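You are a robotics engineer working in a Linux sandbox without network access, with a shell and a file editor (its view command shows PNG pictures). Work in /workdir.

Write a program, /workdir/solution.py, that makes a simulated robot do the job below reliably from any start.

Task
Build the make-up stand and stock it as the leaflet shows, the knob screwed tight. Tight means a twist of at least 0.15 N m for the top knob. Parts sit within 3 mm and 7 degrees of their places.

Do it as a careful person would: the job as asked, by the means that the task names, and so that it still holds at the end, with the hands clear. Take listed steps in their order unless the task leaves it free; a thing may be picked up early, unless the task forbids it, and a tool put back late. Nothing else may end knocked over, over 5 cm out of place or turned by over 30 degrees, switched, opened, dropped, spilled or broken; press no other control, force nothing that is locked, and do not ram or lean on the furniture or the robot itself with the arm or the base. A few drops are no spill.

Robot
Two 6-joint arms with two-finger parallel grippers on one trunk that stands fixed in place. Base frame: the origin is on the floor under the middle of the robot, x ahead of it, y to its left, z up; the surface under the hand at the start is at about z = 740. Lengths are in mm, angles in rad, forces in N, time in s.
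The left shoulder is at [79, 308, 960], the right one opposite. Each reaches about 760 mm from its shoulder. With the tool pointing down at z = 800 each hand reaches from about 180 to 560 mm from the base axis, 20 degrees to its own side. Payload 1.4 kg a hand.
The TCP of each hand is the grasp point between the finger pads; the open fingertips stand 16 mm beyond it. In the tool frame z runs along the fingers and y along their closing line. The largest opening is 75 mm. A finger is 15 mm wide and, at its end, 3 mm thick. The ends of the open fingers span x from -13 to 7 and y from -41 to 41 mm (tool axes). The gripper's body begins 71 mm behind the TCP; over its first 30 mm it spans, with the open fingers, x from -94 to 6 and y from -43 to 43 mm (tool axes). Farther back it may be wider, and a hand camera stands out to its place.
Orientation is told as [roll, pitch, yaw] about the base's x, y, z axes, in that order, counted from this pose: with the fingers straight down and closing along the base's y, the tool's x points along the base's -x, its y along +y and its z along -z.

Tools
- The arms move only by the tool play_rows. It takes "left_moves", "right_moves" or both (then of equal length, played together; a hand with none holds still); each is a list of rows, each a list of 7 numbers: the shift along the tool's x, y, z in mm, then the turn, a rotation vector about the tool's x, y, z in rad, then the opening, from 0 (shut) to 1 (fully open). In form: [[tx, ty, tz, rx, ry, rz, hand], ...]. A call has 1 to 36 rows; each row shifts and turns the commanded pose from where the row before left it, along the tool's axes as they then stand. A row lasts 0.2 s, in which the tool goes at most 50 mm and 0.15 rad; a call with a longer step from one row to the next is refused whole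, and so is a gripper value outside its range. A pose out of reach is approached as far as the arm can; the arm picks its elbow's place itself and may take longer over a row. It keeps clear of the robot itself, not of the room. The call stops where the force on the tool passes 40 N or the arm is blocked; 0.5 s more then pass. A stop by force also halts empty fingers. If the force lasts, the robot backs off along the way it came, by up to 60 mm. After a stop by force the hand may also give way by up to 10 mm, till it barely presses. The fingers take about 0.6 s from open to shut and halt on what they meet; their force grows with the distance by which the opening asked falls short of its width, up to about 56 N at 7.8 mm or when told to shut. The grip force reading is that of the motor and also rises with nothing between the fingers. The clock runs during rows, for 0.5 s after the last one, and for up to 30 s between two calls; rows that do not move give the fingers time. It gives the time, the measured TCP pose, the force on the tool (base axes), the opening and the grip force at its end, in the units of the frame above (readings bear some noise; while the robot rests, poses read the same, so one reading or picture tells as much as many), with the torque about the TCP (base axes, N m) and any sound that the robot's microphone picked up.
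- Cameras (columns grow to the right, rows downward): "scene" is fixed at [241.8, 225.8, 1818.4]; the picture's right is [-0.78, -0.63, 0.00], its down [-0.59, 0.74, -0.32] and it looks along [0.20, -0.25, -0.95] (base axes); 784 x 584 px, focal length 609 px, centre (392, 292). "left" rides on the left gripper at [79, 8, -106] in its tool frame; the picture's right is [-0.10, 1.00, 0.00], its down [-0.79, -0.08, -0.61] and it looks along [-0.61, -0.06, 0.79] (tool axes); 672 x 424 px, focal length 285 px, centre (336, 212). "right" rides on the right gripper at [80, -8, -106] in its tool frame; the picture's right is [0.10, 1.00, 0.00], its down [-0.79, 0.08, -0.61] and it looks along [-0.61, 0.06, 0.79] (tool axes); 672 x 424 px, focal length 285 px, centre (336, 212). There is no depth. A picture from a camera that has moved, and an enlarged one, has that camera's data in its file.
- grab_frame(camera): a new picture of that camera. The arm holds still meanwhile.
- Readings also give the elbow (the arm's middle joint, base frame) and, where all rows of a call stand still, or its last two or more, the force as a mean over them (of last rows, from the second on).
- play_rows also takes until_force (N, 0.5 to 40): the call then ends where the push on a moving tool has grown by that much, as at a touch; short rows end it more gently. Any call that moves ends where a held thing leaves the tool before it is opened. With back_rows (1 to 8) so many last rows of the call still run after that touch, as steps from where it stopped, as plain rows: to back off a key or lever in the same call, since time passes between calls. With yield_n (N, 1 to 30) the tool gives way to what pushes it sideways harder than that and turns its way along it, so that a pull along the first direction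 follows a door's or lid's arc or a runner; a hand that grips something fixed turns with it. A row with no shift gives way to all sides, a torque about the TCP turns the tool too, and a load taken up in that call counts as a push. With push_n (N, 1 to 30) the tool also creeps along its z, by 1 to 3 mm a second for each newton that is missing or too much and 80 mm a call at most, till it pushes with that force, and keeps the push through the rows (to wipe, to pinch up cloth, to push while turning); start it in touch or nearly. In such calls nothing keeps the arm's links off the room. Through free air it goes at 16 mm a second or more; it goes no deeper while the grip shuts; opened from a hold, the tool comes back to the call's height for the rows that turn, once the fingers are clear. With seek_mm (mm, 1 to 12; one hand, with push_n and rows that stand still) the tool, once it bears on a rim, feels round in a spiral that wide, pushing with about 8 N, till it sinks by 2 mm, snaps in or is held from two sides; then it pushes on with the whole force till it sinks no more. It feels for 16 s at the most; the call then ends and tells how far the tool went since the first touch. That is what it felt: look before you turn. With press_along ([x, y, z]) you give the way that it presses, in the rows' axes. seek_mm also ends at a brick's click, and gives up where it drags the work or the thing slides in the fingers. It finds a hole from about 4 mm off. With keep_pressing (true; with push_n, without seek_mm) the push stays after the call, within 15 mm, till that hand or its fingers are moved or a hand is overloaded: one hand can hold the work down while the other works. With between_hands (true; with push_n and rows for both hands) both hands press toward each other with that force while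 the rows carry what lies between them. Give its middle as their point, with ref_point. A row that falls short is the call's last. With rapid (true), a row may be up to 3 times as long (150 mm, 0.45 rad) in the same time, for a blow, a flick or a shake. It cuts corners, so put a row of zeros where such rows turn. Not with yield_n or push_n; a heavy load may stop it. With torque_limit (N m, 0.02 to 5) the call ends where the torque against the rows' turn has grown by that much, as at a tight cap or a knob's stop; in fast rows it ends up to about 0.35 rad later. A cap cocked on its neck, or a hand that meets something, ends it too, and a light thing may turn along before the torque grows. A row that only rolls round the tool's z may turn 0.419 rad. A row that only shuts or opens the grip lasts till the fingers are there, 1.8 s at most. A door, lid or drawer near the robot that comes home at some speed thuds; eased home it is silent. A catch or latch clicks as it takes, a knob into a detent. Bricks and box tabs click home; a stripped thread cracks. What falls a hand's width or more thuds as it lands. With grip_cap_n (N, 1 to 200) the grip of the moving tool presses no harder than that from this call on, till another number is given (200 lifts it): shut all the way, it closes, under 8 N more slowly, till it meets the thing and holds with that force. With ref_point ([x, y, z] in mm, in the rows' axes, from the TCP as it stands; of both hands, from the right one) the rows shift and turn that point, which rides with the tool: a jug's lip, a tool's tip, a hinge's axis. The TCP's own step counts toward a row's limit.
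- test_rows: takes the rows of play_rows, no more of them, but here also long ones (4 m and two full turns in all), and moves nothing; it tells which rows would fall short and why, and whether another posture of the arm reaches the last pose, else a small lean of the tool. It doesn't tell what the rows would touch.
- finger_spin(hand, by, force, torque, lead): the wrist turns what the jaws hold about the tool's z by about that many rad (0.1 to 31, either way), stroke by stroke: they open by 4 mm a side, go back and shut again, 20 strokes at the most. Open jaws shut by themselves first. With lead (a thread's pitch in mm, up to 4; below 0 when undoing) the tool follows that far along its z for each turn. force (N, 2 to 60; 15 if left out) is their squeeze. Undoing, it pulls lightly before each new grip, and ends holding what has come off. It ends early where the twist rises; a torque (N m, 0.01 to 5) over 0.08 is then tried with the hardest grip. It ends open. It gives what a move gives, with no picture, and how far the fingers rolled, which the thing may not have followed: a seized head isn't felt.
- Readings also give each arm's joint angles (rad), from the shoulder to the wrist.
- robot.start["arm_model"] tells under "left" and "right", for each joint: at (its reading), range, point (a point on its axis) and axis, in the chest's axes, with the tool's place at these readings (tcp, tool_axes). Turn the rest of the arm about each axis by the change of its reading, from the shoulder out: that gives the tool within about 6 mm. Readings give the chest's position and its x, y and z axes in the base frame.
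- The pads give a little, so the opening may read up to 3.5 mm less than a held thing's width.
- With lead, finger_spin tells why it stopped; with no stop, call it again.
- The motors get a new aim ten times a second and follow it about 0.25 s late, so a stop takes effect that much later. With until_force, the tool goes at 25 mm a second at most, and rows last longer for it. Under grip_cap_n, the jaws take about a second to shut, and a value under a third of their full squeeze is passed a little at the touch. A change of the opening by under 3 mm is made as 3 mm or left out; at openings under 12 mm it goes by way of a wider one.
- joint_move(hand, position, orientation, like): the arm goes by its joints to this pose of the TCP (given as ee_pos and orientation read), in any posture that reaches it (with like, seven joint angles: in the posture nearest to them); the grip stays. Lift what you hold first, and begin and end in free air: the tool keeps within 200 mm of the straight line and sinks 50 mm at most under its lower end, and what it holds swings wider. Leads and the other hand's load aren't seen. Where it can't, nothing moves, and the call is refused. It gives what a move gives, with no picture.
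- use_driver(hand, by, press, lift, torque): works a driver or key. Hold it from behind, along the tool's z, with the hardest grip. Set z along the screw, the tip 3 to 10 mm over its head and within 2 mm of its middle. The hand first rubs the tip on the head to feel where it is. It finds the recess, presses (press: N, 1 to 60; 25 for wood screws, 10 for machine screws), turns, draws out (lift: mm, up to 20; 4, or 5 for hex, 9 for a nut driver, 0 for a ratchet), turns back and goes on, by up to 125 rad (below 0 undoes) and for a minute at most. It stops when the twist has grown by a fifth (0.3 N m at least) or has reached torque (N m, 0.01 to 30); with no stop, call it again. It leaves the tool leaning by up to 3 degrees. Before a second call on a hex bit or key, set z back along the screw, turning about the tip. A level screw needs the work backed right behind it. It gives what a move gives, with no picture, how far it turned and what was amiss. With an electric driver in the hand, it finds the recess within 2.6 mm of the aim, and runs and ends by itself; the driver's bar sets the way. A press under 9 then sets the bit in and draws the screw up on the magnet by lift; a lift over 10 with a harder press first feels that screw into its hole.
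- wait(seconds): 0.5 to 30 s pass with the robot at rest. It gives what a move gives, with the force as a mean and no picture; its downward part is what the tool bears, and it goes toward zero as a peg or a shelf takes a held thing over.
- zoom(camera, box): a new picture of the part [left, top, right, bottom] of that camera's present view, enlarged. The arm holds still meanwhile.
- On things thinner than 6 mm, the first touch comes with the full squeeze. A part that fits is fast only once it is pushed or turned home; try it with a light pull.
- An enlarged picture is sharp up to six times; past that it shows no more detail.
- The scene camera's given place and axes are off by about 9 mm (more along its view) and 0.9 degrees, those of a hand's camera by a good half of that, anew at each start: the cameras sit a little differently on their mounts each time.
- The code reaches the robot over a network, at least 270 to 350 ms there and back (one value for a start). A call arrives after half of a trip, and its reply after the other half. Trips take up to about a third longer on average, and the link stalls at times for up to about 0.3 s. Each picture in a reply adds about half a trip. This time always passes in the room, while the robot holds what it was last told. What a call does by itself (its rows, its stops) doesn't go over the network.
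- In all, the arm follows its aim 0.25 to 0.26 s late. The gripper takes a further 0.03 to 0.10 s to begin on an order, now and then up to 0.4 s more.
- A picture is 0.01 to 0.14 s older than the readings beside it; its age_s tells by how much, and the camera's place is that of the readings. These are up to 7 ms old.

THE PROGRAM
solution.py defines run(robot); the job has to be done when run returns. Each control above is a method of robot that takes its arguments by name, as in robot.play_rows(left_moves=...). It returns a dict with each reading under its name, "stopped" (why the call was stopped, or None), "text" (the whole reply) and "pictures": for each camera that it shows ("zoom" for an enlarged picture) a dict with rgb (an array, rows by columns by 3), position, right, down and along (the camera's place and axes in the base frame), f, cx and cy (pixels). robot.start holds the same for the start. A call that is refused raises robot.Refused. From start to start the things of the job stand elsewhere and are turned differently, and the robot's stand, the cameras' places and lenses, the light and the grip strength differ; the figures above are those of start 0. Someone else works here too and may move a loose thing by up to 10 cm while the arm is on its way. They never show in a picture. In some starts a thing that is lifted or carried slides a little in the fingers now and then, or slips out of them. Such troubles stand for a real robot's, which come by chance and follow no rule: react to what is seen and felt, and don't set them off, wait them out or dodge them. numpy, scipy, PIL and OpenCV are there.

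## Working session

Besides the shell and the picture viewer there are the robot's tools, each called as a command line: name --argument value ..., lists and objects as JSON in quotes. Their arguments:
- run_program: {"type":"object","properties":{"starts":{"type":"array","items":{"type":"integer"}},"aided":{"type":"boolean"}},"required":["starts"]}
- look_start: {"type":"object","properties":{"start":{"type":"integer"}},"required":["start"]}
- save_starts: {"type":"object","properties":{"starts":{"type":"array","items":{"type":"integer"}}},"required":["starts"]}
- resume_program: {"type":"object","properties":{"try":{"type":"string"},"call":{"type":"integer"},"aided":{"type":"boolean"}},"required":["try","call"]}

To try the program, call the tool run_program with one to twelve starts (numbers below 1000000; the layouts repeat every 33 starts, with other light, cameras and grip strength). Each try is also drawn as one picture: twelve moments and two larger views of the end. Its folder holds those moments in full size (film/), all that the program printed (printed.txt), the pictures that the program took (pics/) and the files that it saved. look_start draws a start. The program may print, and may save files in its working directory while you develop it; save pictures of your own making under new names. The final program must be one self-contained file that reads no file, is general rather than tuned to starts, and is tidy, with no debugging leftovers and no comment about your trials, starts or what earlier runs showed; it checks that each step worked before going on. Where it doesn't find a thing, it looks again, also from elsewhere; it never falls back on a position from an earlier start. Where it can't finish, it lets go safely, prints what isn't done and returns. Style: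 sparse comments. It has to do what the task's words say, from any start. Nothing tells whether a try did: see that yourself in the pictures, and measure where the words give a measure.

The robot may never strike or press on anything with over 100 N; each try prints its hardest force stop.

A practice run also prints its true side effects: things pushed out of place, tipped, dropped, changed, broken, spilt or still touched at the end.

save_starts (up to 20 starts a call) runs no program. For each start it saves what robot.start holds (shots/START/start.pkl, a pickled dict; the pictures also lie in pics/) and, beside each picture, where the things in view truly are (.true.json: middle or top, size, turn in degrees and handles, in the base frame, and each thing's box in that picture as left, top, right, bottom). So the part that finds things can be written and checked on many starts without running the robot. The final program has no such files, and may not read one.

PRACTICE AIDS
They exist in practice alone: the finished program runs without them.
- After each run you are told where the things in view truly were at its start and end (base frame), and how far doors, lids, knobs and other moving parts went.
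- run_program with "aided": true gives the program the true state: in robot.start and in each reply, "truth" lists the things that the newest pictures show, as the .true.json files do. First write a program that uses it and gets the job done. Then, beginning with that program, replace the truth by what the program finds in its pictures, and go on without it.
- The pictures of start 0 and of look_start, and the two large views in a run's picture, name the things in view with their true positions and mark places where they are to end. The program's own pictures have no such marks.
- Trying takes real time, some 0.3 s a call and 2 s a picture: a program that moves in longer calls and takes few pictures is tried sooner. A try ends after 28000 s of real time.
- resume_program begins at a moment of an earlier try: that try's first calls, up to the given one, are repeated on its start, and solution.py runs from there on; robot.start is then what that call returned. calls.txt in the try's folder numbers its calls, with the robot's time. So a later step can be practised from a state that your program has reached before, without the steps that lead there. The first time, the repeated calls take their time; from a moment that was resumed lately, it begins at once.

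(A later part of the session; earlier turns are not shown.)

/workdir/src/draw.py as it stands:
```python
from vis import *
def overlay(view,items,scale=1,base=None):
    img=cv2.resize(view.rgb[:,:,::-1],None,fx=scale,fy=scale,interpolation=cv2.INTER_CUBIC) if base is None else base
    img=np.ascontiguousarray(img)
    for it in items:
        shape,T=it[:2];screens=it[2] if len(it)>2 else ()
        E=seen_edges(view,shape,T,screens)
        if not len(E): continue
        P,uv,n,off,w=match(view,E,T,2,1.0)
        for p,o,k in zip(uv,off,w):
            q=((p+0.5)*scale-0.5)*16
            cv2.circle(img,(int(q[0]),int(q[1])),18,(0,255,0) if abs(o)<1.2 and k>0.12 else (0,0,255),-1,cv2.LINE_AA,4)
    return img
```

```bash
cd /workdir; cat src/job.py
```

```text
from arm import *

ORDER = ["large tier", "panel", "jar", "small tier", "knob", "varnish", "lipstick"]
NUDGED = np.array([0.6, 0.6, 0, 0, 0, 0.006])
SLIP = np.array([0.8, 0.2, 0.8, 0.008, 0.03, 0.008])


class Fitting:
    """Brings a held thing down into a seat, and watches both with the hand's camera."""

    def __init__(self, job, arm, thing, seat, goal):
        self.job, self.world, self.arm, self.thing, self.seat, self.goal = job, job.world, arm, thing, seat, goal
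        self.tip, self.last = np.eye(3), 0.0

    def target(self):
        return self.seat.parent.pose() @ self.goal if self.seat.parent else self.goal

    def aim(self, height, x=0.0, y=0.0, turn=0.0):
        return self.target() @ pose(rz(turn) @ self.tip, (x, y, height)) @ inv(self.thing.T)

    def miss(self):
        return offset(self.target(), self.thing.pose())

    def off_line(self):
        """Sideways miss and, where it matters, the turn, in mm."""
        x, shape = self.miss(), self.thing.shape
        return max(norm(x[:2]), abs(x[5]) * 35 if shape.period else 0, norm(x[3:5]) * 25)

    def look(self, whole=False):
        thing, parent = self.thing, self.seat.parent
        around = np.vstack([apply(thing.pose(), thing.shape.skin * 1.15), apply(self.target(), CUBE * (40, 40, 12))])
        view = self.world.picture(self.arm.name, None if whole else around)
        near = [t for t in self.world.things if parent and t.rides(parent.root()) and t.shape.rough]
        seen = self.world.look(view, None if whole else [thing] + near)
        self.job.say("look", thing in seen, any(t in seen for t in near), self.miss()[:3], np.degrees(self.miss()[3:]))
        return seen

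    def jostled(self):
        self.thing.loosen(SLIP, inv(self.thing.T))
        if self.seat.parent:
            self.seat.parent.root().loosen(NUDGED)

    def line_up(self, top):
        """The joints stick, so each correction is made by coming down anew."""
        for k, tolerance in enumerate((0.8, 0.8, 0.8, 0.9, 1.0, 1.2, 1.5, 2.0)):
            self.arm.trim(1.0 if k < 2 else 0.55)
            self.arm.slide(self.aim(top + 14), self.aim(top + 5), pace=5, still=2)
            if self.off_line() < tolerance + 0.7 or k == 1:
                self.look()
                if self.off_line() < tolerance and self.miss()[2] > top + 1:
                    return

    def sink(self, height, free):
        """Goes down till the thing is below a height; False if it is held up."""
        goal = height - 3 - np.clip(self.miss()[2] - self.last, -3, 3)
        for extra in (0, 3.5):
            self.arm.slide(self.aim(goal - extra), pace=3, still=1)
            self.jostled()
            self.look()
            if self.miss()[2] < height:
                return True
            if self.arm.push > free + 4:
                break
        return False

    def stir(self, height):
        """Feels about for the opening in widening circles."""
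        a = np.linspace(0, 5 * np.pi, 26)
        turn = 3 * DEG * np.sin(1.7 * a) * bool(self.thing.shape.period)
        self.arm.slide(*(self.aim(height, r * np.cos(b), r * np.sin(b), t) for r, b, t in zip(1.5 + a / 5, a, turn)),
                       self.aim(height), pace=14)

    def enter(self, top):
        for attempt in range(5):
            self.line_up(top)
            self.last, free, past = top + 5, self.arm.push, max(top - 5, 2)
            if self.sink(past, free):
                return
            self.job.say("blocked")
            if attempt:
                self.stir(top - 4)
                self.jostled()
                self.look()
                if self.miss()[2] < top - 3 and self.sink(past, free):
                    return
            self.arm.slide(self.aim(top + 14), self.aim(top + 7), pace=5, still=1)
        raise Trouble("it does not go in")

    def lower(self):
        """A tier held by its rim jams when it tips toward the hand, so it is tipped slightly away."""
        free, step, jams = self.arm.push, 10, 0
        reach = inv(self.thing.T)[:3, 3] * (1, 1, 0)
        self.tip = expm(np.cross(reach, UP) / 86 * 0.8 * DEG) if norm(reach) > 60 else np.eye(3)
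        while self.miss()[2] > 13:
            height = max(self.miss()[2] - step, 7)
            self.arm.slide(self.aim(height), pace=3)
            step = 16
            if self.miss()[2] > 50 or self.arm.push > free + 3:
                self.jostled()
                self.look()
            if self.miss()[2] > height + 6 or self.arm.push > free + 6:
                step, jams = 8, jams + 1
                self.job.say("jam")
                if jams > 5:
                    raise Trouble("it sticks")
                for _ in range(2):
                    self.arm.slide(self.aim(self.miss()[2] + 3), pace=3, still=1)
                    self.jostled()
                    self.look()
        self.tip = np.eye(3)
        for height in (-1.5, -4):
            if self.miss()[2] > 1 and self.arm.push < free + 5:
                self.arm.slide(self.aim(height), pace=3, still=1)


class Job:
    def __init__(self, robot):
        self.world = World(robot)
        self.plan = Planner(self.world)
        self.arms = {name: Arm(self.world, name) for name in SIDE}
        self.rests = {name: self.resting_places(name) for name in SIDE}
        self.busy, self.seats = set(SIDE), {}

    def say(self, *words):
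        pass

    def resting_places(self, name):
        """Poses beside the table, first those that hide least of it from the fixed camera."""
        eye, s = self.world.eyes["scene"].pose()[:3, 3], SIDE[name]
        rays = np.mgrid[300:760:50, -500:501:50, 770:771].reshape(3, -1).T - eye
        rays /= norm(rays)[:, None]

        def hidden(T):
            pts, radii = link_balls(forward(name, solve(name, T)[0]))
            along = rays @ (pts - eye).T
            return (((pts - eye) ** 2).sum(1) - along ** 2 < (radii + 10) ** 2).any(1).sum()

        return sorted((pose(tool_axes(s * a, 0), shoulder(name) + rz(s * a) @ (r, 0, 30))
                       for r in (230, 280) for a in np.array([45, 65, 85, 105]) * DEG if r * np.sin(a) < 265), key=hidden)

    def held(self, arm):
        return [t for t in self.world.things if t.rides(arm.hand.tool)]

    def load(self, arm):
        return np.vstack([np.zeros((0, 3))] + [apply(t.within(arm.hand.tool)[0], t.shape.skin) for t in self.held(arm)])

    def go(self, arm, T, gap=None, short=False):
        """Takes the hand through free air to T, with the other one out of the way."""
        for name in self.busy - {arm.name}:
            self.park(self.arms[name])
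        self.busy.add(arm.name)
        self.fly(arm, T, gap, short)

    def fly(self, arm, T, gap=None, short=False):
        """With short, it stops before the way gets narrow."""
        arm.sync()
        held = self.held(arm)
        load = self.load(arm)
        widest = round(max(arm.hand.gap, gap or 0))
        goal, margin = solve(arm.name, T)
        way = self.plan.route(arm.name, solve(arm.name, arm.pose())[0], goal, widest, held, load) if margin > 0 else None
        if way is None:
            raise Trouble("no free way")
        clear = self.plan.room(arm.name, way, widest, held, load)
        end = max(np.flatnonzero(clear > 14), default=0) + 1 if short else len(way)
        arm.lead = np.zeros(6)
        arm.gap = arm.gap if gap is None else float(np.clip(gap, 0, 75))
        if end > 1:
            arm.follow(way[:end], clear[:end])

    def park(self, arm):
        self.fly(arm, self.rests[arm.name][0])
        self.busy.discard(arm.name)

    def overlook(self, name, point, height):
        """Looks at a point with the hand's camera, from this far above it; gives the picture."""
        arm, out = self.arms[name], (point - shoulder(name)) * (1, 1, 0)
        for lean in np.array([15, 28, 40, 50]) * DEG:
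            T = pose(tool_axes(np.arctan2(out[1], out[0]), lean))
            eye = point + height * (UP - np.tan(lean + 0.38) * out / norm(out))
            T[:3, 3] = eye - (T @ arm.hand.eye.T)[:3, 3]
            q, margin = solve(name, T)
            if margin > 0.1 and self.plan.room(name, q[None], 12)[0] > 35:
                self.go(arm, T, 12)
                return self.world.picture(name)

    def glance(self, arm, thing):
        return self.world.look(self.world.picture(arm.name, apply(thing.pose(), thing.shape.skin * 1.2) + np.resize(CUBE, (100, 3)) * 12), [thing])

    def survey(self):
        """Finds the things; each arm then looks at some of them, which tells how it truly stands."""
        world = self.world
        for arm in self.arms.values():
            self.park(arm)
        world.scan_table()
        for name, kind in (("right", "small tier"), ("left", "large tier")):
            for kind, y, height in ((kind, 220 * SIDE[name], 300), ("base", 0, 190)):
                known = world.all(kind)
                view = self.overlook(name, known[0].middle() if known else np.array([520, y, TABLE]), height)
                if view:
                    world.look(view)
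                    world.discover([(view, (230, -620), (830, 620))])
                    if kind == "base" and world.all(kind):
                        self.glance(self.arms[name], world.one(kind))
        self.plan.mark_ground()
        self.seats = {kind: seats(world, kind) for kind in ORDER}

    def take(self, move):
        world, arm, thing, grasp = self.world, self.arms[move.hand], move.thing, move.grasp
        hold = inv(thing.pose()) @ move.pick

        def aim(back):
            return backed(thing.pose() @ hold, back)

        self.go(arm, aim(BACK), grasp.width + 2 * grasp.spare)
        seen = world.look(world.picture(arm.name))
        self.say("seen", thing in seen, offset(move.pick, aim(0))[:3])
        if norm(aim(0)[:3, 3] - move.pick[:3, 3]) > 15:
            raise Trouble("it stands elsewhere")
        arm.trim()
        arm.slide(aim(30), pace=8, still=1)
        self.glance(arm, thing)
        arm.trim()
        arm.slide(aim(0), pace=8, still=1)
        for _ in range(3):
            miss = offset(aim(0), arm.pose())
            self.say("at grasp", miss[:3], np.degrees(miss[3:]))
            if norm(miss * (0.8, 1.3, 0.8, 40, 20, 30 if thing.shape.period else 0)) < 2.4:
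                break
            arm.trim(0.8)
            arm.slide(aim(11), aim(0), pace=6, still=2)
        before = offset(hold, inv(thing.pose()) @ arm.pose())
        arm.grip(0)
        self.say("gap", arm.hand.gap, "of", grasp.width)
        if not -4 < arm.hand.gap - grasp.width < 3:
            raise Trouble("the grip is amiss")
        thing.reset(arm.hand.tool, inv(nudge(hold, before * (1, 0, 1, 0, 1, 0))), np.zeros(6))
        thing.loosen((1.2, 0.5, 1.2, 0.02, 0.025, 0.02), inv(thing.T))
        thing.seat = None
        arm.withdraw(raised(arm.pose(), LIFT), 7)
        if thing.kind != "base":
            self.glance(arm, thing)

    def put(self, move):
        world, arm, thing, seat = self.world, self.arms[move.hand], move.thing, move.seat
        grasp = move.grasp._replace(T=inv(thing.T))
        score = self.plan.places(thing, arm.name, grasp, seat)[1]
        if score.max() == -np.inf:
            score = self.plan.places(thing, arm.name, move.grasp, seat)[1]
        fitting = Fitting(self, arm, thing, seat, seat.T @ turns(thing.shape)[score.argmax()])
        if thing.kind == "large tier" and seat.parent:
            self.peek(arm, fitting)
        self.go(arm, fitting.aim(seat.mouth + HOVER), short=True)
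        thing.loosen(SLIP, inv(thing.T))
        fitting.look(whole=True)
        if norm(fitting.miss()[:3] - (seat.mouth + HOVER) * UP) > 12:
            self.go(arm, fitting.aim(seat.mouth + HOVER))
        if thing.kind == "knob" and seat.parent:
            return self.screw(arm, fitting, grasp)
        if seat.parent:
            for top in (seat.mouth, seat.mouth - 15) if "tier" in thing.kind else (seat.mouth,):
                fitting.enter(top)
        else:
            fitting.line_up(0)
        fitting.lower()
        self.let_go(arm, thing, seat, grasp)
        miss = fitting.miss()
        self.say("put", miss[:3], np.degrees(miss[3:]))
        if seat.parent and norm(miss[:2]) < 4 and abs(miss[2]) < 2.5 and norm(miss[3:5]) < 0.1:
            thing.constrain(seat.parent, fitting.goal, (0.5, 0.5, 0.4, 0.01, 0.01, 0.03))
            thing.seat = seat if seat in self.seats[thing.kind] else None

    def peek(self, arm, fitting):
        """The large tier will hide the base, so the camera first looks past its rim."""
        base, hover = fitting.seat.parent, fitting.aim(fitting.seat.mouth + HOVER + 15)
        held, best = self.held(arm), []
        for T in pose(None, rz(np.arange(12) * np.pi / 6) @ (115, 0, 0)) @ hover:
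            (q, margin), V = solve(arm.name, T), inv(T @ arm.hand.eye.T)
            if margin > 0.05 and self.plan.room(arm.name, q[None], 4, held, self.load(arm))[0] > 20:
                edges = seen_edges(self.world.lenses[arm.name], base.shape, V @ base.pose(), [(held[0].shape, V @ T @ held[0].T, 3)])
                best.append((len(edges) - norm(T[:3, 3] - arm.pose()[:3, 3]) / 5, T))
        if best:
            self.go(arm, max(best, key=lambda b: b[0])[1])
            fitting.look(whole=True)

    def let_go(self, arm, thing, seat, grasp):
        thing.attach(seat.parent)
        arm.grip(self.plan.opening(arm.pose(), thing, grasp))
        arm.withdraw(backed(arm.pose(), BACK), 9)
        thing.loosen((1, 1, 1.2, 0.02, 0.02, 0.02))
        if seat.parent:
            thing.root().loosen(2 * NUDGED)
        else:
            self.world.ground(thing)
        self.world.look(self.world.picture(arm.name), [t for t in self.world.things if t.rides(thing.root())])

    def screw(self, arm, fitting, grasp):
        world, knob, seat = self.world, fitting.thing, fitting.seat
        fitting.line_up(seat.mouth)
        for h in (-3, -6):
            arm.slide(fitting.aim(seat.mouth + h), pace=3, still=2)
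            fitting.jostled()
            fitting.look()
        self.fitting, self.grasp = fitting, grasp
        self.mark()
        raise Trouble("knob")

    def shift_stand(self, move):
        """Carries the stand by its post, just clear of the table."""
        arm, base = self.arms[move.hand], move.thing
        start = raised(base.pose(), TABLE - base.pose()[2, 3])
        steps = glide(pose(rz(heading(start)), start[:3, 3]), move.seat.T, 8) @ inv(base.T)
        arm.trim()
        arm.slide(*raised(steps, 12), pace=12, still=1)
        arm.trim()
        arm.slide(raised(steps[-1], -1), pace=4)
        arm.lead = np.zeros(6)
        arm.slide(arm.pose(), pace=5, still=1)
        self.let_go(arm, base, move.seat, move.grasp)

    def fill(self, kind):
        for _ in range(14):
            things = [t for t in self.world.all(kind) if t.seat is None]
            if not things:
                return
            self.mark()
            free = [s for s in self.seats[kind] if all(t.seat is not s for t in self.world.things)]
            move = self.plan.next_move(things, free)
            if not move:
                raise Trouble("no move")
            self.say("MOVE", move.thing.kind, move.thing.pose()[:2, 3], move.hand, "lean %.0f" % np.degrees(np.pi - tilt(move.grasp.T)),
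                     "score %.0f" % move.score, "to", seat_pose(move.seat)[:3, 3])
            self.take(move)
            (self.shift_stand if move.thing.kind == "base" else self.put)(move)

    def mark(self):
        pass
```

```bash
cd /workdir; cat src/plan.py
```

```text
from world import *

# T is the tool's pose in the thing's frame; the fingers open by spare on each side, and by half of it to let go.
Grasp = namedtuple("Grasp", "T width spare merit")
Move = namedtuple("Move", "score thing seat hand grasp pick")

ROOMY = 40.0
BACK = 50.0
LIFT = 28.0
HOVER = 15.0
EASY = 24.0


class Seat:
    """T is a thing's final pose in the parent, or on the table; it enters from mouth above that."""

    def __init__(self, parent, T, mouth):
        self.parent, self.T, self.mouth = parent, T, mouth


def leaning(at, width, spare, leans, yaw=0.0, merit=0.0, short=0.0):
    return [Grasp(backed(pose(tool_axes(yaw, lean * DEG), at), short), width, spare, merit - (lean / 25) ** 2) for lean in leans]


def round_grasps(z, width, spare, tip):
    """The last ones hold with the fingertips alone, to reach farthest."""
    return leaning(z * UP, width, spare, (0, 15, 25, 34, 42, 49)) + leaning(tip * UP, width, spare, (50, 54, 57), merit=-5, short=9)


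def backed(T, way):
    return T @ pose(None, np.multiply.outer(way, -UP))


GRASPS = {
    "jar": round_grasps(33, 39, 7, 31),
    "varnish": round_grasps(57, 16.4, 8, 55),
    "lipstick": round_grasps(60, 20, 8, 56),
    "knob": round_grasps(28, 28, 7, 25),
    "small tier": leaning(23.5 * UP, 28, 6, (0, 15, 25, 35, 42, 48))
    + [g for a in (-30, 30) for g in leaning(23.5 * UP, 38, 5, (40, 48), a * DEG, -12)],
    "large tier": [g for a in (-21 * DEG, 21 * DEG) for side in (-1, 1)
                   for g in leaning(rz(a) @ (86, 0, 23), 4, 6, (0, 15, 25, 33, 40), a + side * QUARTER)],
    "panel": [g for x in (-14, 0, 14) for g in leaning((x, 0, 63), 5, 7, (0, 15, 28, 40, 50), merit=-abs(x) / 20)]
    + leaning(66 * UP, 69, 3, (15, 25, 33, 40, 47), QUARTER),
    "base": leaning(111 * UP, 12, 6, (10, 22, 32, 42)),
}


def seats(world, kind):
    def four(parent, radius, first, mouth):
        return [Seat(world.one(parent), pose(rz(first + k * QUARTER)) @ pose(None, (radius, 0, 4)), mouth) for k in range(4)]

    if kind in ("large tier", "small tier", "knob"):
        z = {"large tier": 14, "small tier": 94, "knob": 120}[kind]
        return [Seat(world.one("base"), pose(None, z * UP), 132 - z)]
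    return four(*{"panel": ("large tier", 48.5, 0, 16.5), "jar": ("large tier", 56, QUARTER / 2, 5),
                  "varnish": ("small tier", 53, 0, 13.5), "lipstick": ("small tier", 53, QUARTER / 2, 13.5)}[kind])


def seat_pose(seat):
    return seat.parent.pose() @ seat.T if seat.parent else seat.T


def turns(shape):
    """The turns after which a shape is the same."""
    return pose(rz(np.arange(0, 2 * np.pi - 0.01, shape.period or 12 * DEG)))


def between(q0, q1, step=0.03):
    return np.linspace(q0, q1, int(np.abs(q1 - q0).max() / step) + 2)


def glide(A, B, count):
    """Poses on the level from A to B."""
    t = np.linspace(0, 1, count)
    return pose(rz(t * wrap(heading(B) - heading(A))) @ A[:3, :3], A[:3, 3] + np.outer(t, B[:3, 3] - A[:3, 3]))


def travel(T):
    """The way between successive poses, with a turn counted by the sweep of the hand."""
    x = offset(T[:-1], T[1:])
    return np.maximum(norm(x[:, :3]), 320 * norm(x[:, 3:]))


HAND_BALLS = np.array([(0, 0, -10, 35), (-45, 0, -75, 65), (87, 0, -115, 25)], float)
# Ways out of a place: straight up by so much, then to a point (outward, sideways, up).
DETOURS = [[(0, (-pull, 0, h)) for h in (20, 50, 100, 150, 200) for pull in (0, 0.35 * h + 10, h + 50)] + [(100, (-70, 0, 130))],
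           [(rise, (out, side, rise + h)) for rise in (0, 30, 60, 90, 110) for out in (20, -40, -120) for side in (-80, 0, 80)
            for h in (10, 70)]]
TRUNK = Shape()
TRUNK.box((10, 0, 840), (125, 425, 55))
TRUNK.tube(60, 800, 1900, at=(-40, 0))


def reach(name, stations):
    """Scores rows of poses by how easily the arm takes all of them."""
    q, margin = solve(name, stations)
    margin, twist = margin.min(0), (q[0, ..., 4] - QUARTER) ** 2 + 0.6 * q[0, ..., 5] ** 2
    return q, np.where(margin > 0.025, 20 - 0.3 / np.maximum(margin, 0.025) - twist, -np.inf)


def worth_of(score):
    return score + np.where(score > EASY, 100, 50)


def pairings(worth, seat_count):
    """Each way to give the things seats, as keys of worth."""
    things = list({thing: 0 for thing, _ in worth})
    return [[pair for pair in zip(things, order) if pair in worth]
            for order in permutations(range(max(seat_count, len(things))), len(things))]


class Planner:
    """Chooses grasps and ways that are in reach and touch nothing."""

    def __init__(self, world):
        self.world, self.ground = world, None

    def gaps(self, pts, radii, skip):
        """Clearance of balls, given for several postures, from the table and the things."""
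        gaps = pts[..., 2] - TABLE - radii
        centres = pts.mean(1)
        span = norm(pts - centres[:, None]).max() + radii.max() + ROOMY
        for t in self.world.things:
            if t not in skip and not t.lost:
                rows = np.flatnonzero(norm(centres - t.middle()) < t.size() + span)
                i, k = np.nonzero(((pts[rows] - t.middle()) ** 2).sum(-1) < (t.size() + radii + ROOMY) ** 2)
                if len(i):
                    i = rows[i]
                    gaps[i, k] = np.minimum(gaps[i, k], t.shape.distance(apply(inv(t.pose()), pts[i, k])) - radii[k])
        return np.minimum(gaps.min(1), ROOMY)

    def hand_room(self, T, gap, skip, load=None):
        grip = gripper_balls(gap) if load is None else np.vstack([gripper_balls(gap), np.c_[load, np.zeros(len(load))]])
        return self.gaps(apply(T, grip[:, :3]), grip[:, 3] + np.clip(-grip[:, 2] / 25 - 0.6, 0, 2), skip)

    def room(self, name, q, gap, skip=(), load=None):
        """Clearance of the arm, and of the points that it carries, at each posture."""
        frames = forward(name, q)
        pts, radii = link_balls(frames)
        least = np.minimum(self.hand_room(frames[-1], gap, skip, load), self.gaps(pts[:, 9:], radii[9:] + 4, skip))
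        pts = np.concatenate([pts[:, 9:], apply(frames[-1], HAND_BALLS[:, :3])], 1)
        radii = np.r_[radii[9:], HAND_BALLS[:, 3]]
        trunk = TRUNK.distance(pts.reshape(-1, 3)).reshape(len(q), -1)
        return np.minimum(least, (np.minimum(trunk, 700 - np.abs(pts[..., 1])) - radii).min(1))

    def rate(self, name, T, lifts, gap, width, skip):
        """Scores grasp poses by the reach and the clearance on the way back along the fingers and straight up.

        Without a hand's name only the gripper's clearance counts."""
        stations = np.array([backed(T, b) for b in (0, 14, 30, BACK)] + [raised(T, h) for h in lifts])
        q, score = reach(name, stations) if name else (None, np.zeros(len(T)))
        clear = np.where(score > -np.inf, ROOMY, 0.0)
        for k, S in enumerate(stations):
            ok, opening = clear > 1.5, gap if k < 4 else width
            if ok.any():
                room = self.room(name, q[k, ok], opening, skip) if name and k == 0 else self.hand_room(S[ok], opening, skip)
                clear[ok] = np.minimum(clear[ok], room)
        return np.where(clear > 1.5, score - 14 / np.maximum(clear, 1.5), -np.inf)

    def picks(self, thing, name, grasp):
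        T = thing.pose() @ turns(thing.shape) @ grasp.T
        return T, self.rate(name, T, (LIFT,), grasp.width + 2 * grasp.spare, grasp.width, [thing])

    def places(self, thing, name, grasp, seat, skip=()):
        T = seat_pose(seat) @ turns(thing.shape) @ grasp.T
        lifts = np.r_[np.arange(12, seat.mouth + 6, 25), seat.mouth + HOVER]
        return T, self.rate(name, T, lifts, grasp.width + grasp.spare, grasp.width, [thing, *skip])

    def opening(self, T, thing, grasp):
        """How far the fingers can open to let go at T."""
        stations = backed(T, np.array([0, 14, 30.0]))
        gaps = [min(round(grasp.width + k * grasp.spare), 75) for k in (1, 1.5, 2, 3)]
        return max(gaps, key=lambda gap: min((gap - grasp.width) / 2, self.hand_room(stations, gap, [thing]).min() + 1.5))

    def options(self, things):
        """For each hand and grasp, the things that it can take, with the best score and pose."""
        found = {}
        for thing in things:
            for name in SIDE:
                for k, grasp in enumerate(GRASPS[thing.kind]):
                    T, score = self.picks(thing, name, grasp)
                    if score.max() > -np.inf:
                        found.setdefault((name, k), []).append((thing, score.max() + grasp.merit, T[score.argmax()]))
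        return found

    def moves(self, options, free):
        """The best pairing of things with seats, as far as it can be done now."""
        best = {}
        for (name, k), takes in options.items():
            grasp = GRASPS[takes[0][0].kind][k]
            for n, seat in enumerate(free):
                ease = self.places(takes[0][0], name, grasp, seat)[1].max()
                for thing, score, T in takes:
                    if score + ease > best.get((thing, n), (-np.inf,))[0]:
                        best[thing, n] = Move(score + ease, thing, seat, name, grasp, T)
        return max(([best[pair] for pair in way] for way in pairings(best, len(free))),
                   key=lambda moves: sum(worth_of(m.score) for m in moves))

    def mark_ground(self):
        """The table is known to reach at least as far as things stand on it."""
        feet = [apply(t.pose(), t.shape.skin)[:, :2] for t in self.world.things if t.kind != "leaflet"]
        self.ground = cv2.convexHull(np.float32(np.vstack(feet)))

    def spots(self, inset, step):
        grid = np.mgrid[260:700:step, -520:521:step, TABLE:TABLE + 1].reshape(3, -1).T
        return grid[[cv2.pointPolygonTest(self.ground, (x, y), True) > inset for x, y, _ in grid]]

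    def openness(self, pts, skip):
        """How far points on the table are from the things, on the level."""
        room = [t.shape.distance(apply(inv(t.pose()), pts + 9 * UP)) if t.kind in ("leaflet", "rack", "panel")
                else norm((pts - t.middle())[:, :2]) - t.shape.bounds[0] for t in self.world.things if t not in skip and not t.lost]
        return np.min(room, 0)

    def stand_move(self, options, free, least):
        """A shift and turn of the stand after which most of the things can be put in."""
        base = self.world.one("base")
        W, parts = base.pose(), [t for t in self.world.things if t.rides(base)]
        loose, radius = [t for t in self.world.things if t not in parts], max(t.shape.bounds[0] for t in parts)
        here = W[:3, 3]
        need = min(self.openness(here[None], parts)[0] - 1, radius + 14)
        spots = [here] + [p for p in self.spots(45, 25) if 20 < norm(p - here) < 190 and abs(p[1]) < 130
                          and self.openness(np.linspace(here, p, 8), parts).min() > need
                          and self.openness(p[None], parts)[0] > 100]
        goals = np.array([pose(rz(heading(W) + a * DEG), p) for p in spots for a in range(-90, 91, 15)])
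        worth = {}
        for (name, k), takes in options.items():
            for n, seat in enumerate(free):
                T, score = self.places(takes[0][0], None, GRASPS[takes[0][0].kind][k], seat, loose)
                ok = score > -np.inf
                if ok.any():
                    T = (goals @ inv(W))[:, None] @ T[ok][::1 + ok.sum() // 8]
                    ease = reach(name, np.array([T, raised(T, seat.mouth + HOVER + 12)]))[1].max(1) + score.max()
                    for thing, take, _ in takes:
                        worth[thing, n] = np.maximum(worth.get((thing, n), 0), worth_of(ease + take))
        value = np.max([sum((worth[pair] for pair in way), np.zeros(len(goals))) for way in pairings(worth, len(free))], 0)
        shift, turn = norm(goals[:, :3, 3] - here), np.abs(wrap(heading(goals) - heading(W)))
        value -= shift / 80 + turn + norm(goals[:, :2, 3] - (400, 0)) / 25
        handles = [(name, grasp, T, score + grasp.merit) for name in SIDE for grasp in GRASPS["base"]
                   for T, score in zip(*self.picks(base, name, grasp)) if score > -np.inf]
        tries = 0
        for g in np.argsort(-value):
            if value[g] < 30 or tries > 8:
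                return None
            steps = glide(W, goals[g], 6) @ inv(W)
            rated = [(score + reach(name, raised(steps @ T, 15)[::-1, None])[1][0], name, grasp, T) for name, grasp, T, score in handles]
            score, name, grasp, T = max(rated, key=lambda r: r[0], default=(-np.inf,) * 4)
            if score > 20 and self.room(name, solve(name, steps @ T)[0], 24, parts).min() > 10:
                tries += 1
                base.T = goals[g]
                helps = self.moves(options, free)
                base.T = W
                if any(m.score > least for m in helps):
                    return Move(score, base, Seat(None, goals[g], 0), name, grasp, T)

    def stops(self, thing):
        """Free places where a thing can stand for a while."""
        if thing.kind == "panel":
            rack = self.world.one("rack")
            return [Seat(rack, slot, 14) for k, slot in enumerate(RACK_SLOTS) if k not in self.world.racked()]
        spots = self.spots(thing.shape.bounds[0], 30)
        clear = self.openness(spots, [thing]) - thing.shape.bounds[0]
        found = []
        for name in SIDE:
            far = norm((spots - shoulder(name))[:, :2])
            ranks = np.argsort(np.abs(far - 440) + np.abs(spots[:, 1]) / 2 - 2 * np.minimum(clear, 60))
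            found += [Seat(None, pose(rz(heading(thing.pose())), spots[k]), 0) for k in ranks[clear[ranks] > 18][:8]]
        return found

    def relay(self, options, rating, least):
        """Puts a thing down where the rating of its options is higher than least."""
        best = None
        for thing in {t: 0 for takes in options.values() for t, _, _ in takes}:
            mine = {key: [take for take in takes if take[0] is thing] for key, takes in options.items()}
            home = thing.parent, thing.T
            for stop in self.stops(thing):
                for there in self.moves({key: takes for key, takes in mine.items() if takes}, [stop]):
                    thing.parent, thing.T = stop.parent, stop.T
                    onward = rating(self.options([thing]))
                    thing.parent, thing.T = home
                    if onward > least:
                        best, least = there, onward + 1
            if best:
                return best

    def next_move(self, things, free):
        """The move to make next: into a seat if that is easy, else one that makes it so."""
        def seating(options):
            return max((m.score for m in self.moves(options, free)), default=-np.inf)

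        def by_faces(options):
            return max((takes[0][1] for (_, k), takes in options.items() if GRASPS["panel"][k].width < 60), default=-np.inf)

        options = self.options(things)
        moves = self.moves(options, free)
        easy = [m for m in moves if m.score > EASY]
        if easy:
            return min(easy, key=lambda m: m.score)
        best = max(moves, key=lambda m: m.score, default=None)
        least = best.score + 4 if best else -np.inf
        move = self.world.one("small tier").seat is None and self.stand_move(options, free, least)
        if things[0].kind == "panel":
            return move or best or self.relay(options, by_faces, by_faces(options) + 1)
        return move or self.relay(options, seating, least) or best

    def cost(self, name, q, gap, skip, load, floor):
        clear = self.room(name, q, gap, skip, load)
        if clear.min() < floor:
            return np.inf
        return travel(forward(name, q)[-1]) @ (1 + (np.maximum(ROOMY - clear[1:], 0) / (np.maximum(clear[1:], 0) + 4)) ** 2)

    def route(self, name, q0, q1, gap, skip=(), load=None):
        """Postures from q0 to q1: straight to a high point, by the joints to another, and straight down; or None."""
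        for corners in DETOURS:
            way = self.route_over(name, q0, q1, gap, skip, load, corners)
            if way is not None:
                return way

    def route_over(self, name, q0, q1, gap, skip, load, corners):
        ends = self.room(name, np.array([q0, q1]), gap, skip, load)
        legs = []
        for q, room in zip((q0, q1), ends):
            T = forward(name, q)[-1]
            legs.append([(0.0, q[None])])
            for rise, shift in corners:
                bends = [np.zeros(3), rise * UP, rz(-SIDE[name] * q[0]) @ shift]
                line = np.vstack([bends[0]] + [np.linspace(a, b, int(np.ceil(norm(b - a) / 12)) + 1)[1:] for a, b in zip(bends, bends[1:])])
                leg, margin = solve(name, pose(None, line) @ T)
                if margin[1:].min() > min(0.02, margin[0]):
                    legs[-1].append((self.cost(name, leg, gap, skip, load, min(4.0, room - 1)), leg))
        pairs = [(c0 + c1, travel(forward(name, between(a[-1], b[-1], 0.2))[-1]).sum(), a, b)
                 for c0, a in legs[0] for c1, b in legs[1] if c0 + c1 < np.inf]
        best, way = np.inf, None
        for both, length, a, b in sorted(pairs, key=lambda p: p[0] + p[1]):
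            if both + length >= best:
                break
            total = both + self.cost(name, between(a[-1], b[-1], 0.04), gap, skip, load, min(6.0, ends.min() - 1))
            if total < best:
                best, way = total, np.vstack([a[:-1], between(a[-1], b[-1]), b[-2::-1][:len(b) - 1]])
        return way
```

```bash
cd /workdir; cat src/arm.py src/rig.py
```

```text
from plan import *

WRIST_FRICTION = 0.7 * DEG


class Trouble(Exception):
    pass


class Arm:
    """Moves one arm by rows; poses given to it are where the fingers are truly to be."""

    def __init__(self, world, name):
        self.world, self.robot, self.name, self.hand = world, world.robot, name, world.hands[name]
        self.told, self.synced = self.hand.read, False
        self.gap, self.lead, self.push = 75.0, np.zeros(6), 0.0

    def pose(self):
        return self.hand.tool.pose()

    def reading(self, T):
        """What the joints read when the fingers truly stand at T."""
        joints = self.hand.joints
        q = solve(self.name, T @ inv(self.hand.tool.within(joints)[0]))[0]
        return 2 * q - joints.true(q)

    def command(self, T):
        q = np.clip(self.reading(T) + self.lead, LOW + 0.005, HIGH - 0.005)
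        q[2] = max(q[2], CRANK + 0.06)
        return forward(self.name, q)[-1]

    def trim(self, share=1.0):
        """Makes up from now on for what the joints lag behind their command."""
        lag = solve(self.name, self.told)[0] - self.hand.joints.q
        self.lead = self.lead + share * (np.clip(lag, -0.07, 0.07) - self.lead)

    def sync(self):
        """After a stop the commanded pose is known only roughly; this sets it anew."""
        if not self.synced:
            yaw, pitch, roll = Rot.from_matrix(self.told[:3, :3] @ DOWN).as_euler("ZYX")
            like = np.insert(self.hand.joints.q, 2, 0).tolist()
            try:
                self.world.note(self.robot.joint_move(hand=self.name, position=self.told[:3, 3].tolist(),
                                                      orientation=[roll, pitch, yaw], like=like))
                self.synced = True
            except self.robot.Refused:
                pass

    def play(self, steps, **options):
        for k in range(0, len(steps), 36):
            rows = np.c_[steps[k:k + 36], np.full(len(steps[k:k + 36]), self.gap / 75)]
            reply = self.robot.play_rows(**{self.name + "_moves": rows.tolist()}, **options)
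            self.world.note(reply)
            self.push = reply[self.name + "_ft_force"][2]
            for row in rows:
                self.told = nudge(self.told, row[:6])
            if reply["stopped"] or options:
                self.told, self.synced = self.hand.read, False
                if not options:
                    raise Trouble(reply["stopped"])
        return reply

    def slide(self, *targets, pace=10.0, still=0, **options):
        """Goes straight from target to target, by at most pace mm a row."""
        poses = [self.told]
        for T in targets:
            A, B = poses[-1], self.command(T)
            n = int(travel(np.array([A, B]))[0] / pace) + 1
            poses += list(nudge(A, np.outer(np.arange(1, n + 1) / n, offset(A, B))))
        poses = np.array(poses + poses[-1:] * still)
        return self.play(offset(poses[:-1], poses[1:]), **options)

    def withdraw(self, T, pace):
        """Goes back the way it came; the wrist sticks most, so it gets a head start."""
        self.lead[3] = WRIST_FRICTION * np.clip((self.reading(T)[3] - self.hand.joints.q[3]) / (2 * DEG), -1, 1)
        self.slide(self.pose(), T, pace=pace)

    def follow(self, way, clear):
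        """Goes through postures, slowly where there is little room and toward the end."""
        steps = travel(forward(self.name, way)[-1]) + 1e-6
        left = np.cumsum(steps[::-1])[::-1]
        ticks = np.r_[0, np.cumsum(steps / np.clip(np.minimum(clear[1:] + 6, 14 + left / 3), 10, 42))]
        at = np.linspace(0, ticks[-1], int(ticks[-1]) + 2)[1:]
        self.slide(*forward(self.name, np.array([np.interp(at, ticks, q) for q in way.T]).T)[-1], pace=47, still=1)

    def grip(self, gap):
        self.gap = float(np.clip(gap, 0, 75))
        return self.play(np.zeros((1, 6)))
"""Development only: logging around the job."""
import pickle,os,time,traceback
import job as J
from job import *
from draw import overlay
np.set_printoptions(precision=1,suppress=True,linewidth=200)
NM={'jar':'night cream jar','varnish':'nail varnish bottle','lipstick':'navy lipstick','panel':'divider panel'}
F=[None];ST={'calls':0,'pics':0,'t':0,'truth':[]}
def log(*a):
    if F[0] is None: F[0]=open('log.txt','w')
    print(*a,file=F[0],flush=True)
class Proxy:
    def __init__(s,robot): s.r=robot;s.start=robot.start;s.Refused=robot.Refused
    def __getstate__(s): return {}
    def __getattr__(s,name):
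        if name.startswith('__'): raise AttributeError(name)
        def call(**kw):
            ST['calls']+=1
            try: r=getattr(s.r,name)(**kw)
            except s.Refused as e: log('REFUSED',name,str(e)[:300]);raise
            ST['t']=r.get('time_s',ST['t'])
            if r.get('truth'): ST['truth']=r['truth']
            if name in('grab_frame','zoom'):
                ST['pics']+=1;ST['pic']=list(r['pictures'].values())[0]
            else:
                h=kw.get('hand') or('left' if 'left_moves' in kw else 'right');o={k:np.round(v,2) for k,v in kw.items() if not k.endswith('moves') and name!='joint_move' and k!='hand'}
                log(f"  c{ST['calls']} t{r['time_s']:.0f} {name[:4]} {h[0]} n{len(kw.get(h+'_moves',()))}",np.array(r[h+'_ee_pos']),'F',np.array(r[h+'_ft_force']),'gap',r[h+'_finger_gap'],r[h+'_finger_force'],o or '',r['stopped'] or '',*[l for l in r['text'].split('\n') if not l.startswith(('left joints allow','right joints allow','time_s','left_','right_','chest','truth','stopped'))])
            return r
        return call
class TWorld(World):
    def view(s,camera,pic):
        v=super().view(camera,pic);v.items=[];v.notes=[];v.n=ST['pics'];v.cam=camera
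        os.makedirs('snap',exist_ok=True);keep=s.lenses
        s.lenses={k:type('L',(),{})and None for k in keep}
        pickle.dump((s,camera,{k:x for k,x in pic.items()},v.white,v.grey),open(f'snap/{v.n:03d}.pkl','wb'));s.lenses=keep
        return v
    def trace(s,view,thing,*a):
        if isinstance(thing,str):
            q,tint,score,T=a
            if q>.42 and tint>.3: view.notes.append(f"?{thing[:3]}:{q:.2f}/{tint:.1f}/{score:.2f}")
            return
        shape,T,S,f,screens=a
        if f.count>=15:
            view.items.append((shape,f.T,screens));d=(view.eye.pose()[:3,:3]@(f.T-T)[:3,3])
            view.notes.append(f"{thing.kind[:3]}{'*' if isinstance(thing.parent,Frame) and not isinstance(thing.parent,Thing) else ''}:{f.quality:.2f}/{f.count}/s{surprise(offset(T,f.T),S):.0f}/d{norm(d):.1f}")
    def flush(s,view):
        if view.notes:
            log(f'  p{view.n}',view.cam,f'f{view.f:.0f}',' '.join(view.notes));view.notes=[]
        im=overlay(view,view.items);im[view.mask>0]=im[view.mask>0]//4*3;os.makedirs('ov',exist_ok=True);cv2.imwrite(f'ov/{view.n:03d}.jpg',im)
    def look(s,view,things=None):
        r=super().look(view,things);s.flush(view);return r
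    def discover(s,patches,*a):
        super().discover(patches,*a)
        for v,_,_ in patches: s.flush(v)
J.World=TWorld
def truth_of(thing):
    tr=ST['truth'];tr=tr['things'] if isinstance(tr,dict) else tr
    c=[x for x in tr if x['name']==NM.get(thing.kind,thing.kind)]
    return min(c,key=lambda x:norm(np.array(x['centre'])-thing.middle())) if c else None
class TJob(Job):
    def say(s,*w): log('##',f"c{ST['calls']} t{ST['t']:.0f}",*w)
    def mark(s):
        os.makedirs('ck',exist_ok=True);pickle.dump((s,dict(ST,pic=None)),open(f"ck/{ST['calls']}.pkl",'wb'));log('CHECKPOINT',ST['calls'],'real %.0f'%(time.time()-T0[0]))
T0=[time.time()]
def start(robot,body,resume=None):
    T0[0]=time.time();p=Proxy(robot)
    if resume:
        j,st=pickle.load(open('/workdir/runs/%s/ck/%d.pkl'%resume,'rb'));ST.update(st);j.world.robot=p
        for a in j.arms.values(): a.robot=p
        for t in j.world.things: t.shape=SHAPES[t.kind]
    else: j=TJob(p)
    try: body(j)
    except Exception: log(traceback.format_exc());print(traceback.format_exc()[-300:])
    for h in j.world.hands.values(): log(h.name,np.degrees(h.joints.x[:9]),h.tool.parent.T[:3,3])
    pickle.dump([(t.kind,t.pose()) for t in j.world.things],open('lay.pkl','wb'))
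    print('missing',j.world.missing(),'seated',sum(t.seat is not None for t in j.world.things),'real %.0f'%(time.time()-T0[0]),ST['calls'],ST['pics'])
```

```bash
cd /workdir; cat src/world.py
```

```text
from shapes import *

STATES = 240
RACKED = np.array([2, 0.4, 0.2, 0.02, 0.002, 0.01])
PLAY = np.array([0.12, 0.035, 0.035, 0.035, 0.035, 0.035]) * DEG
WOBBLE = np.array([0.7, 0.7, 0.7, 0.003, 0.003, 0.003])


class Filter:
    """A Kalman filter over the errors of the arms, the cameras and the things."""

    def __init__(self):
        self.P = np.zeros((STATES, STATES))
        self.members, self.used = [], 0

    def claim(self, member, sigma):
        member.filter, member.at = self, slice(self.used, self.used + len(sigma))
        self.members.append(member)
        self.used += len(sigma)
        self.fade(member.at, 0, sigma)

    def fade(self, at, keep, sigma):
        self.P[at] *= keep
        self.P[:, at] *= keep
        self.P[at, at] += np.diag((1 - keep ** 2) * np.square(sigma))

    def spread(self, J):
        return J @ self.P @ J.T

    def learn(self, J, pull, shrink):
        K = self.P @ J.T
        self.P -= K @ shrink @ K.T
        self.P = (self.P + self.P.T) / 2
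        for member in self.members:
            member.correct((K @ pull)[member.at])


class Frame:
    """An uncertain pose in a parent frame, or in the room."""

    def __init__(self, kalman, parent, T, sigma):
        self.parent, self.T = parent, T
        kalman.claim(self, sigma)

    def pose(self):
        return self.parent.pose() @ self.T if self.parent else self.T

    def rates(self):
        J = adjoint(inv(self.T)) @ self.parent.rates() if self.parent else np.zeros((6, STATES))
        J[:, self.at] += np.eye(6)
        return J

    def correct(self, x):
        self.T = nudge(self.T, x)

    def within(self, other):
        """The pose in another frame, and how it depends on the filter's state."""
        if other is None:
            return self.pose(), self.rates()
        T = inv(other.pose()) @ self.pose()
        return T, self.rates() - adjoint(inv(T)) @ other.rates()

    def attach(self, parent):
        F = np.eye(STATES)
        self.T, F[self.at] = self.within(parent)
        self.parent, self.filter.P = parent, self.filter.spread(F)

    def reset(self, parent, T, sigma):
        self.parent, self.T = parent, T
        self.filter.fade(self.at, 0, sigma)

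    def loosen(self, sigma, axes=np.eye(4)):
        A = adjoint(axes)
        self.filter.P[self.at, self.at] += A * np.square(sigma) @ A.T

    def constrain(self, other, T, sigma):
        """Takes it as known that this frame lies at T in the other."""
        now, J = self.within(other)
        W = np.linalg.inv(self.filter.spread(J) + np.diag(np.square(sigma)))
        self.filter.learn(J, W @ offset(now, T), W)

    def root(self):
        return self.parent.root() if isinstance(self.parent, Thing) else self

    def rides(self, other):
        return self is other or isinstance(self.parent, Frame) and self.parent.rides(other)


class Joints:
    """The end of an arm as it truly stands: the joint readings with their offsets, sag and play."""

    def __init__(self, kalman, hand, q):
        self.hand, self.q, self.x = hand, q, np.zeros(15)
        kalman.claim(self, np.r_[np.array([1.5, 2, 2, 2, 2, 2, 0.6, 0.6, 0.6]) * DEG, PLAY])

    def basis(self, q):
        frames = forward(self.hand, q)
        weight = (frames[4][:3, 3] + frames[6][:3, 3]) / 2
        levers = [(weight - T[:3, 3]) @ frames[0][:3, 0] / 400 for T in frames[1:4]]
        return np.hstack([np.eye(6), np.eye(6)[:, 1:4] * levers, np.eye(6)])

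    def true(self, q=None):
        q = self.q if q is None else q
        return q + self.basis(q) @ self.x

    def pose(self):
        return forward(self.hand, self.true())[-1]

    def rates(self):
        J = np.zeros((6, STATES))
        J[:, self.at] = offset(self.pose(), forward(self.hand, self.true() + 1e-5 * np.eye(6))[-1]).T / 1e-5 @ self.basis(self.q)
        return J

    def correct(self, x):
        self.x = self.x + x


class Hand:
    """What is known of one arm, its fingers and its camera."""

    def __init__(self, kalman, name, start):
        self.name, self.filter, self.read = name, kalman, read_pose(start, name)
        self.gap = start[name + "_finger_gap"]
        self.joints = Joints(kalman, name, solve(name, self.read)[0])
        flange = Frame(kalman, self.joints, pose(), [1.5] * 3 + [0.005] * 3)
        self.tool = Frame(kalman, flange, pose(), WOBBLE)
        view = View(start["pictures"][name])
        self.mount = inv(self.read) @ view.T
        self.eye = Frame(kalman, self.tool, inv(self.find_fingers(view)), [0.3] * 3 + [0.002] * 3)

    def find_fingers(self, view):
        shape, given = finger_outline(self.gap), inv(self.mount)
        shifts = np.mgrid[-12:13:4, -12:13:4, -18:19:3].reshape(3, -1).T
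        start = search(view, shape, given @ pose(None, shifts), 4)[0][1]
        found = fit(view, shape, start, given, np.diag([36, 36, 36, 6e-5, 6e-5, 6e-5]), reaches=(6, 5, 4, 3, 2, 2))
        return found.T if found.quality > 0.6 else given

    def moved_to(self, read):
        way = norm(offset(self.read, read) * (1, 1, 1, 150, 150, 150))
        if way > 0.25:
            self.read, self.joints.q = read, solve(self.name, read)[0]
            keep = np.exp(-way / 2)
            self.joints.x[9:] *= keep
            self.filter.fade(slice(self.joints.at.stop - 6, self.joints.at.stop), keep, PLAY)
            keep = np.exp(-way / 200)
            self.tool.T = nudge(pose(), keep * offset(pose(), self.tool.T))
            self.filter.fade(self.tool.at, keep, WOBBLE)

    def balls(self):
        pts, radii = link_balls(forward(self.name, self.joints.true()))
        grip = gripper_balls(self.gap)
        return np.vstack([pts, apply(self.tool.pose(), grip[:, :3])]), np.r_[radii, grip[:, 3]]


class Thing(Frame):
    def __init__(self, kalman, kind, parent, T, sigma):
        super().__init__(kalman, parent, T, sigma)
        self.kind, self.shape = kind, SHAPES[kind]
        self.seat, self.lost = None, False

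    def middle(self):
        return apply(self.pose(), UP * self.shape.bounds[1] / 2)

    def size(self):
        return np.hypot(self.shape.bounds[0], self.shape.bounds[1] / 2)


COUNTS = {"leaflet": 1, "large tier": 1, "rack": 1, "small tier": 1, "base": 1, "lipstick": 4, "varnish": 4, "jar": 4, "knob": 1}
TURNS = {"leaflet": np.arange(-24, 25, 4) * DEG, "rack": np.arange(0, 180, 9) * DEG}


class World:
    """Finds the things in pictures and keeps track of them."""

    def __init__(self, robot):
        self.robot, self.filter, self.things = robot, Filter(), []
        self.hands = {name: Hand(self.filter, name, robot.start) for name in SIDE}
        self.eyes = {name: hand.eye for name, hand in self.hands.items()}
        self.eyes["scene"] = Frame(self.filter, None, View(robot.start["pictures"]["scene"]).T, [6, 6, 10] + [0.012] * 3)
        self.lenses = {name: View(robot.start["pictures"][name]) for name in self.eyes}

    def all(self, kind):
        return [t for t in self.things if t.kind == kind]

    def one(self, kind):
        return self.all(kind)[0]

    def note(self, reply):
        for name, hand in self.hands.items():
            hand.moved_to(read_pose(reply, name))
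            hand.gap = reply[name + "_finger_gap"]

    def picture(self, camera, around=None):
        """Takes a picture; around gives points that an enlarged one has to hold."""
        lens = self.lenses[camera]
        if around is None:
            return self.view(camera, self.robot.grab_frame(camera=camera)["pictures"][camera])
        uv = np.clip(lens.project(apply(inv(self.eyes[camera].pose()), around)), 0, (lens.w, lens.h))
        full = np.array([lens.w, lens.h]) / 2
        half = full * np.clip((np.ptp(uv, axis=0) / 2 / full).max(), 0.17, 1)
        if half[0] > 0.9 * full[0]:
            return self.picture(camera)
        centre = np.clip((uv.min(0) + uv.max(0)) / 2, half, 2 * full - half)
        box = [int(v) for v in (*(centre - half), *(centre + half))]
        return self.view(camera, self.robot.zoom(camera=camera, box=box)["pictures"]["zoom"])

    def view(self, camera, pic):
        view = View(pic, self.lenses[camera].white)
        view.eye = self.eyes[camera]
        if view.f > 1.2 * self.lenses[camera].f:
            view.grey = self.lenses[camera].grey
        if camera in self.hands:
            hand = self.hands[camera]
            hand.moved_to(view.T @ inv(hand.mount))
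            for hull in finger_hulls(hand.gap):
                view.cover(apply(inv(hand.eye.T), hull), 0.8)
        for name, hand in self.hands.items():
            if name != camera:
                pts, radii = hand.balls()
                view.blot(apply(inv(view.eye.pose()), pts), radii + 8)
        return view

    def figure(self, thing):
        """The shape by which a thing is known, and the things that make it up."""
        if thing.kind != "rack":
            return thing.shape, [thing]
        return rack(self.racked()), [t for t in self.things if t.rides(thing)]

    def racked(self):
        """The slots of the rack that hold a panel."""
        return tuple(sorted(round(t.T[1, 3] / 38 + 1.5) for t in self.all("panel") if t.parent in self.all("rack")))

    def screens(self, view, T, size, skip):
        """What may hide a thing at T (camera axes)."""
        V, found = inv(view.eye.pose()), []
        for t in self.things:
            p, q = apply(V, t.middle()), T[:3, 3]
            along = np.clip(p @ q / (q @ q), 0, 1)
            if t not in skip and not t.lost and norm(p - along * q) < t.size() + 2 * size * along:
                found.append((t.shape, V @ t.pose(), 0.0 if t.shape.bounds[0] > 50 else 1.0))
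        return found

    def measure(self, view, thing):
        """Refines a thing's pose from a picture: True if it is there, False if not, None if the picture can't tell."""
        (shape, parts), (T, J) = self.figure(thing), thing.within(view.eye)
        middle = apply(T, UP * shape.bounds[1] / 2)
        if middle[2] < 30:
            return None
        screens = self.screens(view, T, thing.size(), parts)
        way, dot = middle @ T[:3, :3] / norm(middle), middle[2] / view.f
        floor = np.zeros((6, 6))
        floor[:3, :3] = np.eye(3) * (0.15 + 0.3 * dot) ** 2 + np.outer(way, way) * (0.003 * norm(middle)) ** 2
        floor[3:, 3:] = np.eye(3) * ((0.15 + 0.2 * dot) / thing.size()) ** 2
        A = adjoint(pose(None, UP * shape.bounds[1] / 2))
        S = self.filter.spread(J) + A @ floor @ A.T
        if not shape.rough and np.trace(S[:3, :3]) - way @ S[:3, :3] @ way > 250:
            return None
        found = register(view, shape, T, S, screens)
        self.trace(view, thing, shape, T, S, found, screens)
        E, real = shape.outline(inv(T)[:3, 3])
        share = found.count / max((~shape.hides(E[real, :3], inv(T)[:3, 3], -shape.soft)).sum(), 1)
        x = offset(T, found.T)
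        if found.count < 15 or share < 0.25 and found.count < 60 and (found.count < 25 or found.quality < 0.8 or norm(x[:3]) > 2):
            return None
        if found.quality < 0.5 or surprise(x, S) > 30 or colour(view, shape, found.T, screens) < 0.3:
            return False if share > 0.6 else None
        self.filter.learn(J, np.linalg.solve(S, x), np.linalg.solve(np.eye(6) + found.info @ S, found.info))
        return True

    def trace(self, *args):
        pass

    def look(self, view, things=None):
        """Measures things in a picture, the large ones first; gives those that were seen."""
        results = {}
        for t in sorted(things or self.things, key=lambda t: (COUNTS.get(t.kind) != 1, -t.shape.bounds[0])):
            if not t.lost and t.kind != "leaflet":
                results[t] = self.measure(view, t)
        for t, there in results.items():
            if there is False and t.parent is None and any(results.values()):
                results[t] = self.relocate(view, t)
            elif there is False and t.parent and not isinstance(t.parent, Thing):
                t.loosen((3, 1, 3, 0.05, 0.15, 0.05), inv(t.T))
                results[t] = self.measure(view, t)
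        return [t for t, there in results.items() if there]

    def relocate(self, view, thing):
        here = thing.pose()[:2, 3]
        for _, _, T in self.candidates([(view, here - 130, here + 130)], thing.kind, thing):
            return self.settle(view, thing, T)
        return False

    def settle(self, view, thing, T):
        """Starts afresh with a thing that stands on the table and is seen at T (camera axes)."""
        thing.reset(view.eye, T, (4, 4, 4, 0.1, 0.1, 0.1))
        way = T[:3, 3] @ T[:3, :3] * 0.1
        self.filter.P[thing.at, thing.at][:3, :3] += np.outer(way, way)
        thing.attach(None)
        self.ground(thing)
        thing.lost = False
        return self.measure(view, thing)

    def ground(self, thing):
        for _ in range(3):
            thing.constrain(None, pose(rz(heading(thing.T)), (*thing.T[:2, 3], TABLE)), (1e4, 1e4, 0.2, 0.002, 0.002, 1e2))

    def candidates(self, patches, kind, skip=None):
        """Where pictures, each of a rectangle of the table, show a thing of this kind that is not yet known; best first."""
        shape, parts = self.figure(skip) if skip else (rack((0, 1, 2, 3)) if kind == "rack" else SHAPES[kind], [])
        found = []
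        taken = [(t.pose()[:2, 3], t.shape.bounds[0]) for t in self.things
                 if t is not skip and not t.lost and t.parent is None and t.kind not in ("leaflet", "rack")]
        for view, low, high in patches:
            camera, tried = view.eye.pose(), []
            for score, T in scan(view, shape.rough or shape, camera, low, high, TABLE, TURNS.get(kind, (0.0,))):
                if score < 0.2 or len(tried) > 3 + 2 * COUNTS[kind]:
                    break
                if all(norm(T[:2, 3] - p) > r for p, r in tried + taken):
                    tried.append((T[:2, 3], 14))
                    T = inv(camera) @ T
                    screens = self.screens(view, T, shape.bounds[0], parts)
                    sigma = np.array([3, 3, 3, 0.015, 0.015, 0.33 if shape.period == QUARTER else 0.06])
                    f = register(view, shape, T, np.diag(sigma ** 2), screens)
                    quality, tint = f.quality * f.count / (f.count + 12), colour(view, shape, f.T, screens)
                    self.trace(view, kind, quality, tint, score, f.T)
                    if (quality > 0.44 and tint > 0.55) if COUNTS[kind] > 1 else (quality > 0.6 and tint > 0.45):
                        found.append((quality + score, view, f.T))
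        best = []
        for score, view, T in sorted(found, key=lambda f: -f[0]):
            eye, place = view.eye.pose()[:3, 3], apply(view.eye.pose(), T[:3, 3])
            place = (eye + (place - eye) * (TABLE - eye[2]) / (place[2] - eye[2]))[:2]
            if all(norm(place - p) > r + 0.6 * min(shape.bounds[0], 40) for p, r in taken):
                best.append((score, view, T))
                taken.append((place, shape.bounds[0]))
        return best

    def missing(self):
        return [kind for kind, count in COUNTS.items() if sum(not t.lost for t in self.all(kind)) < count]

    def discover(self, patches, kinds=COUNTS):
        """Searches pictures for whatever is missing."""
        for kind in (k for k in self.missing() if k in kinds):
            for _, view, T in self.candidates(patches, kind):
                if kind not in self.missing():
                    break
                lost = [t for t in self.all(kind) if t.lost]
                thing = lost[0] if lost else Thing(self.filter, kind, None, T, np.zeros(6))
                if not lost:
                    self.things.append(thing)
                    if kind == "rack":
                        self.things += [Thing(self.filter, "panel", thing, slot, RACKED) for slot in RACK_SLOTS]
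                self.settle(view, thing, T)

    def scan_table(self):
        """Goes over the table with the fixed camera, strip by strip."""
        if "leaflet" in self.missing():
            self.discover([(self.picture("scene"), (540, -350), (850, 350))], ["leaflet"])
        patches = []
        for y in (-450, -150, 150, 450):
            view = self.picture("scene", (530, y, TABLE + 40) + CUBE * (290, 200, 40))
            self.look(view)
            patches.append((view, (230, y - 170), (830, y + 170)))
        self.discover(patches)
```

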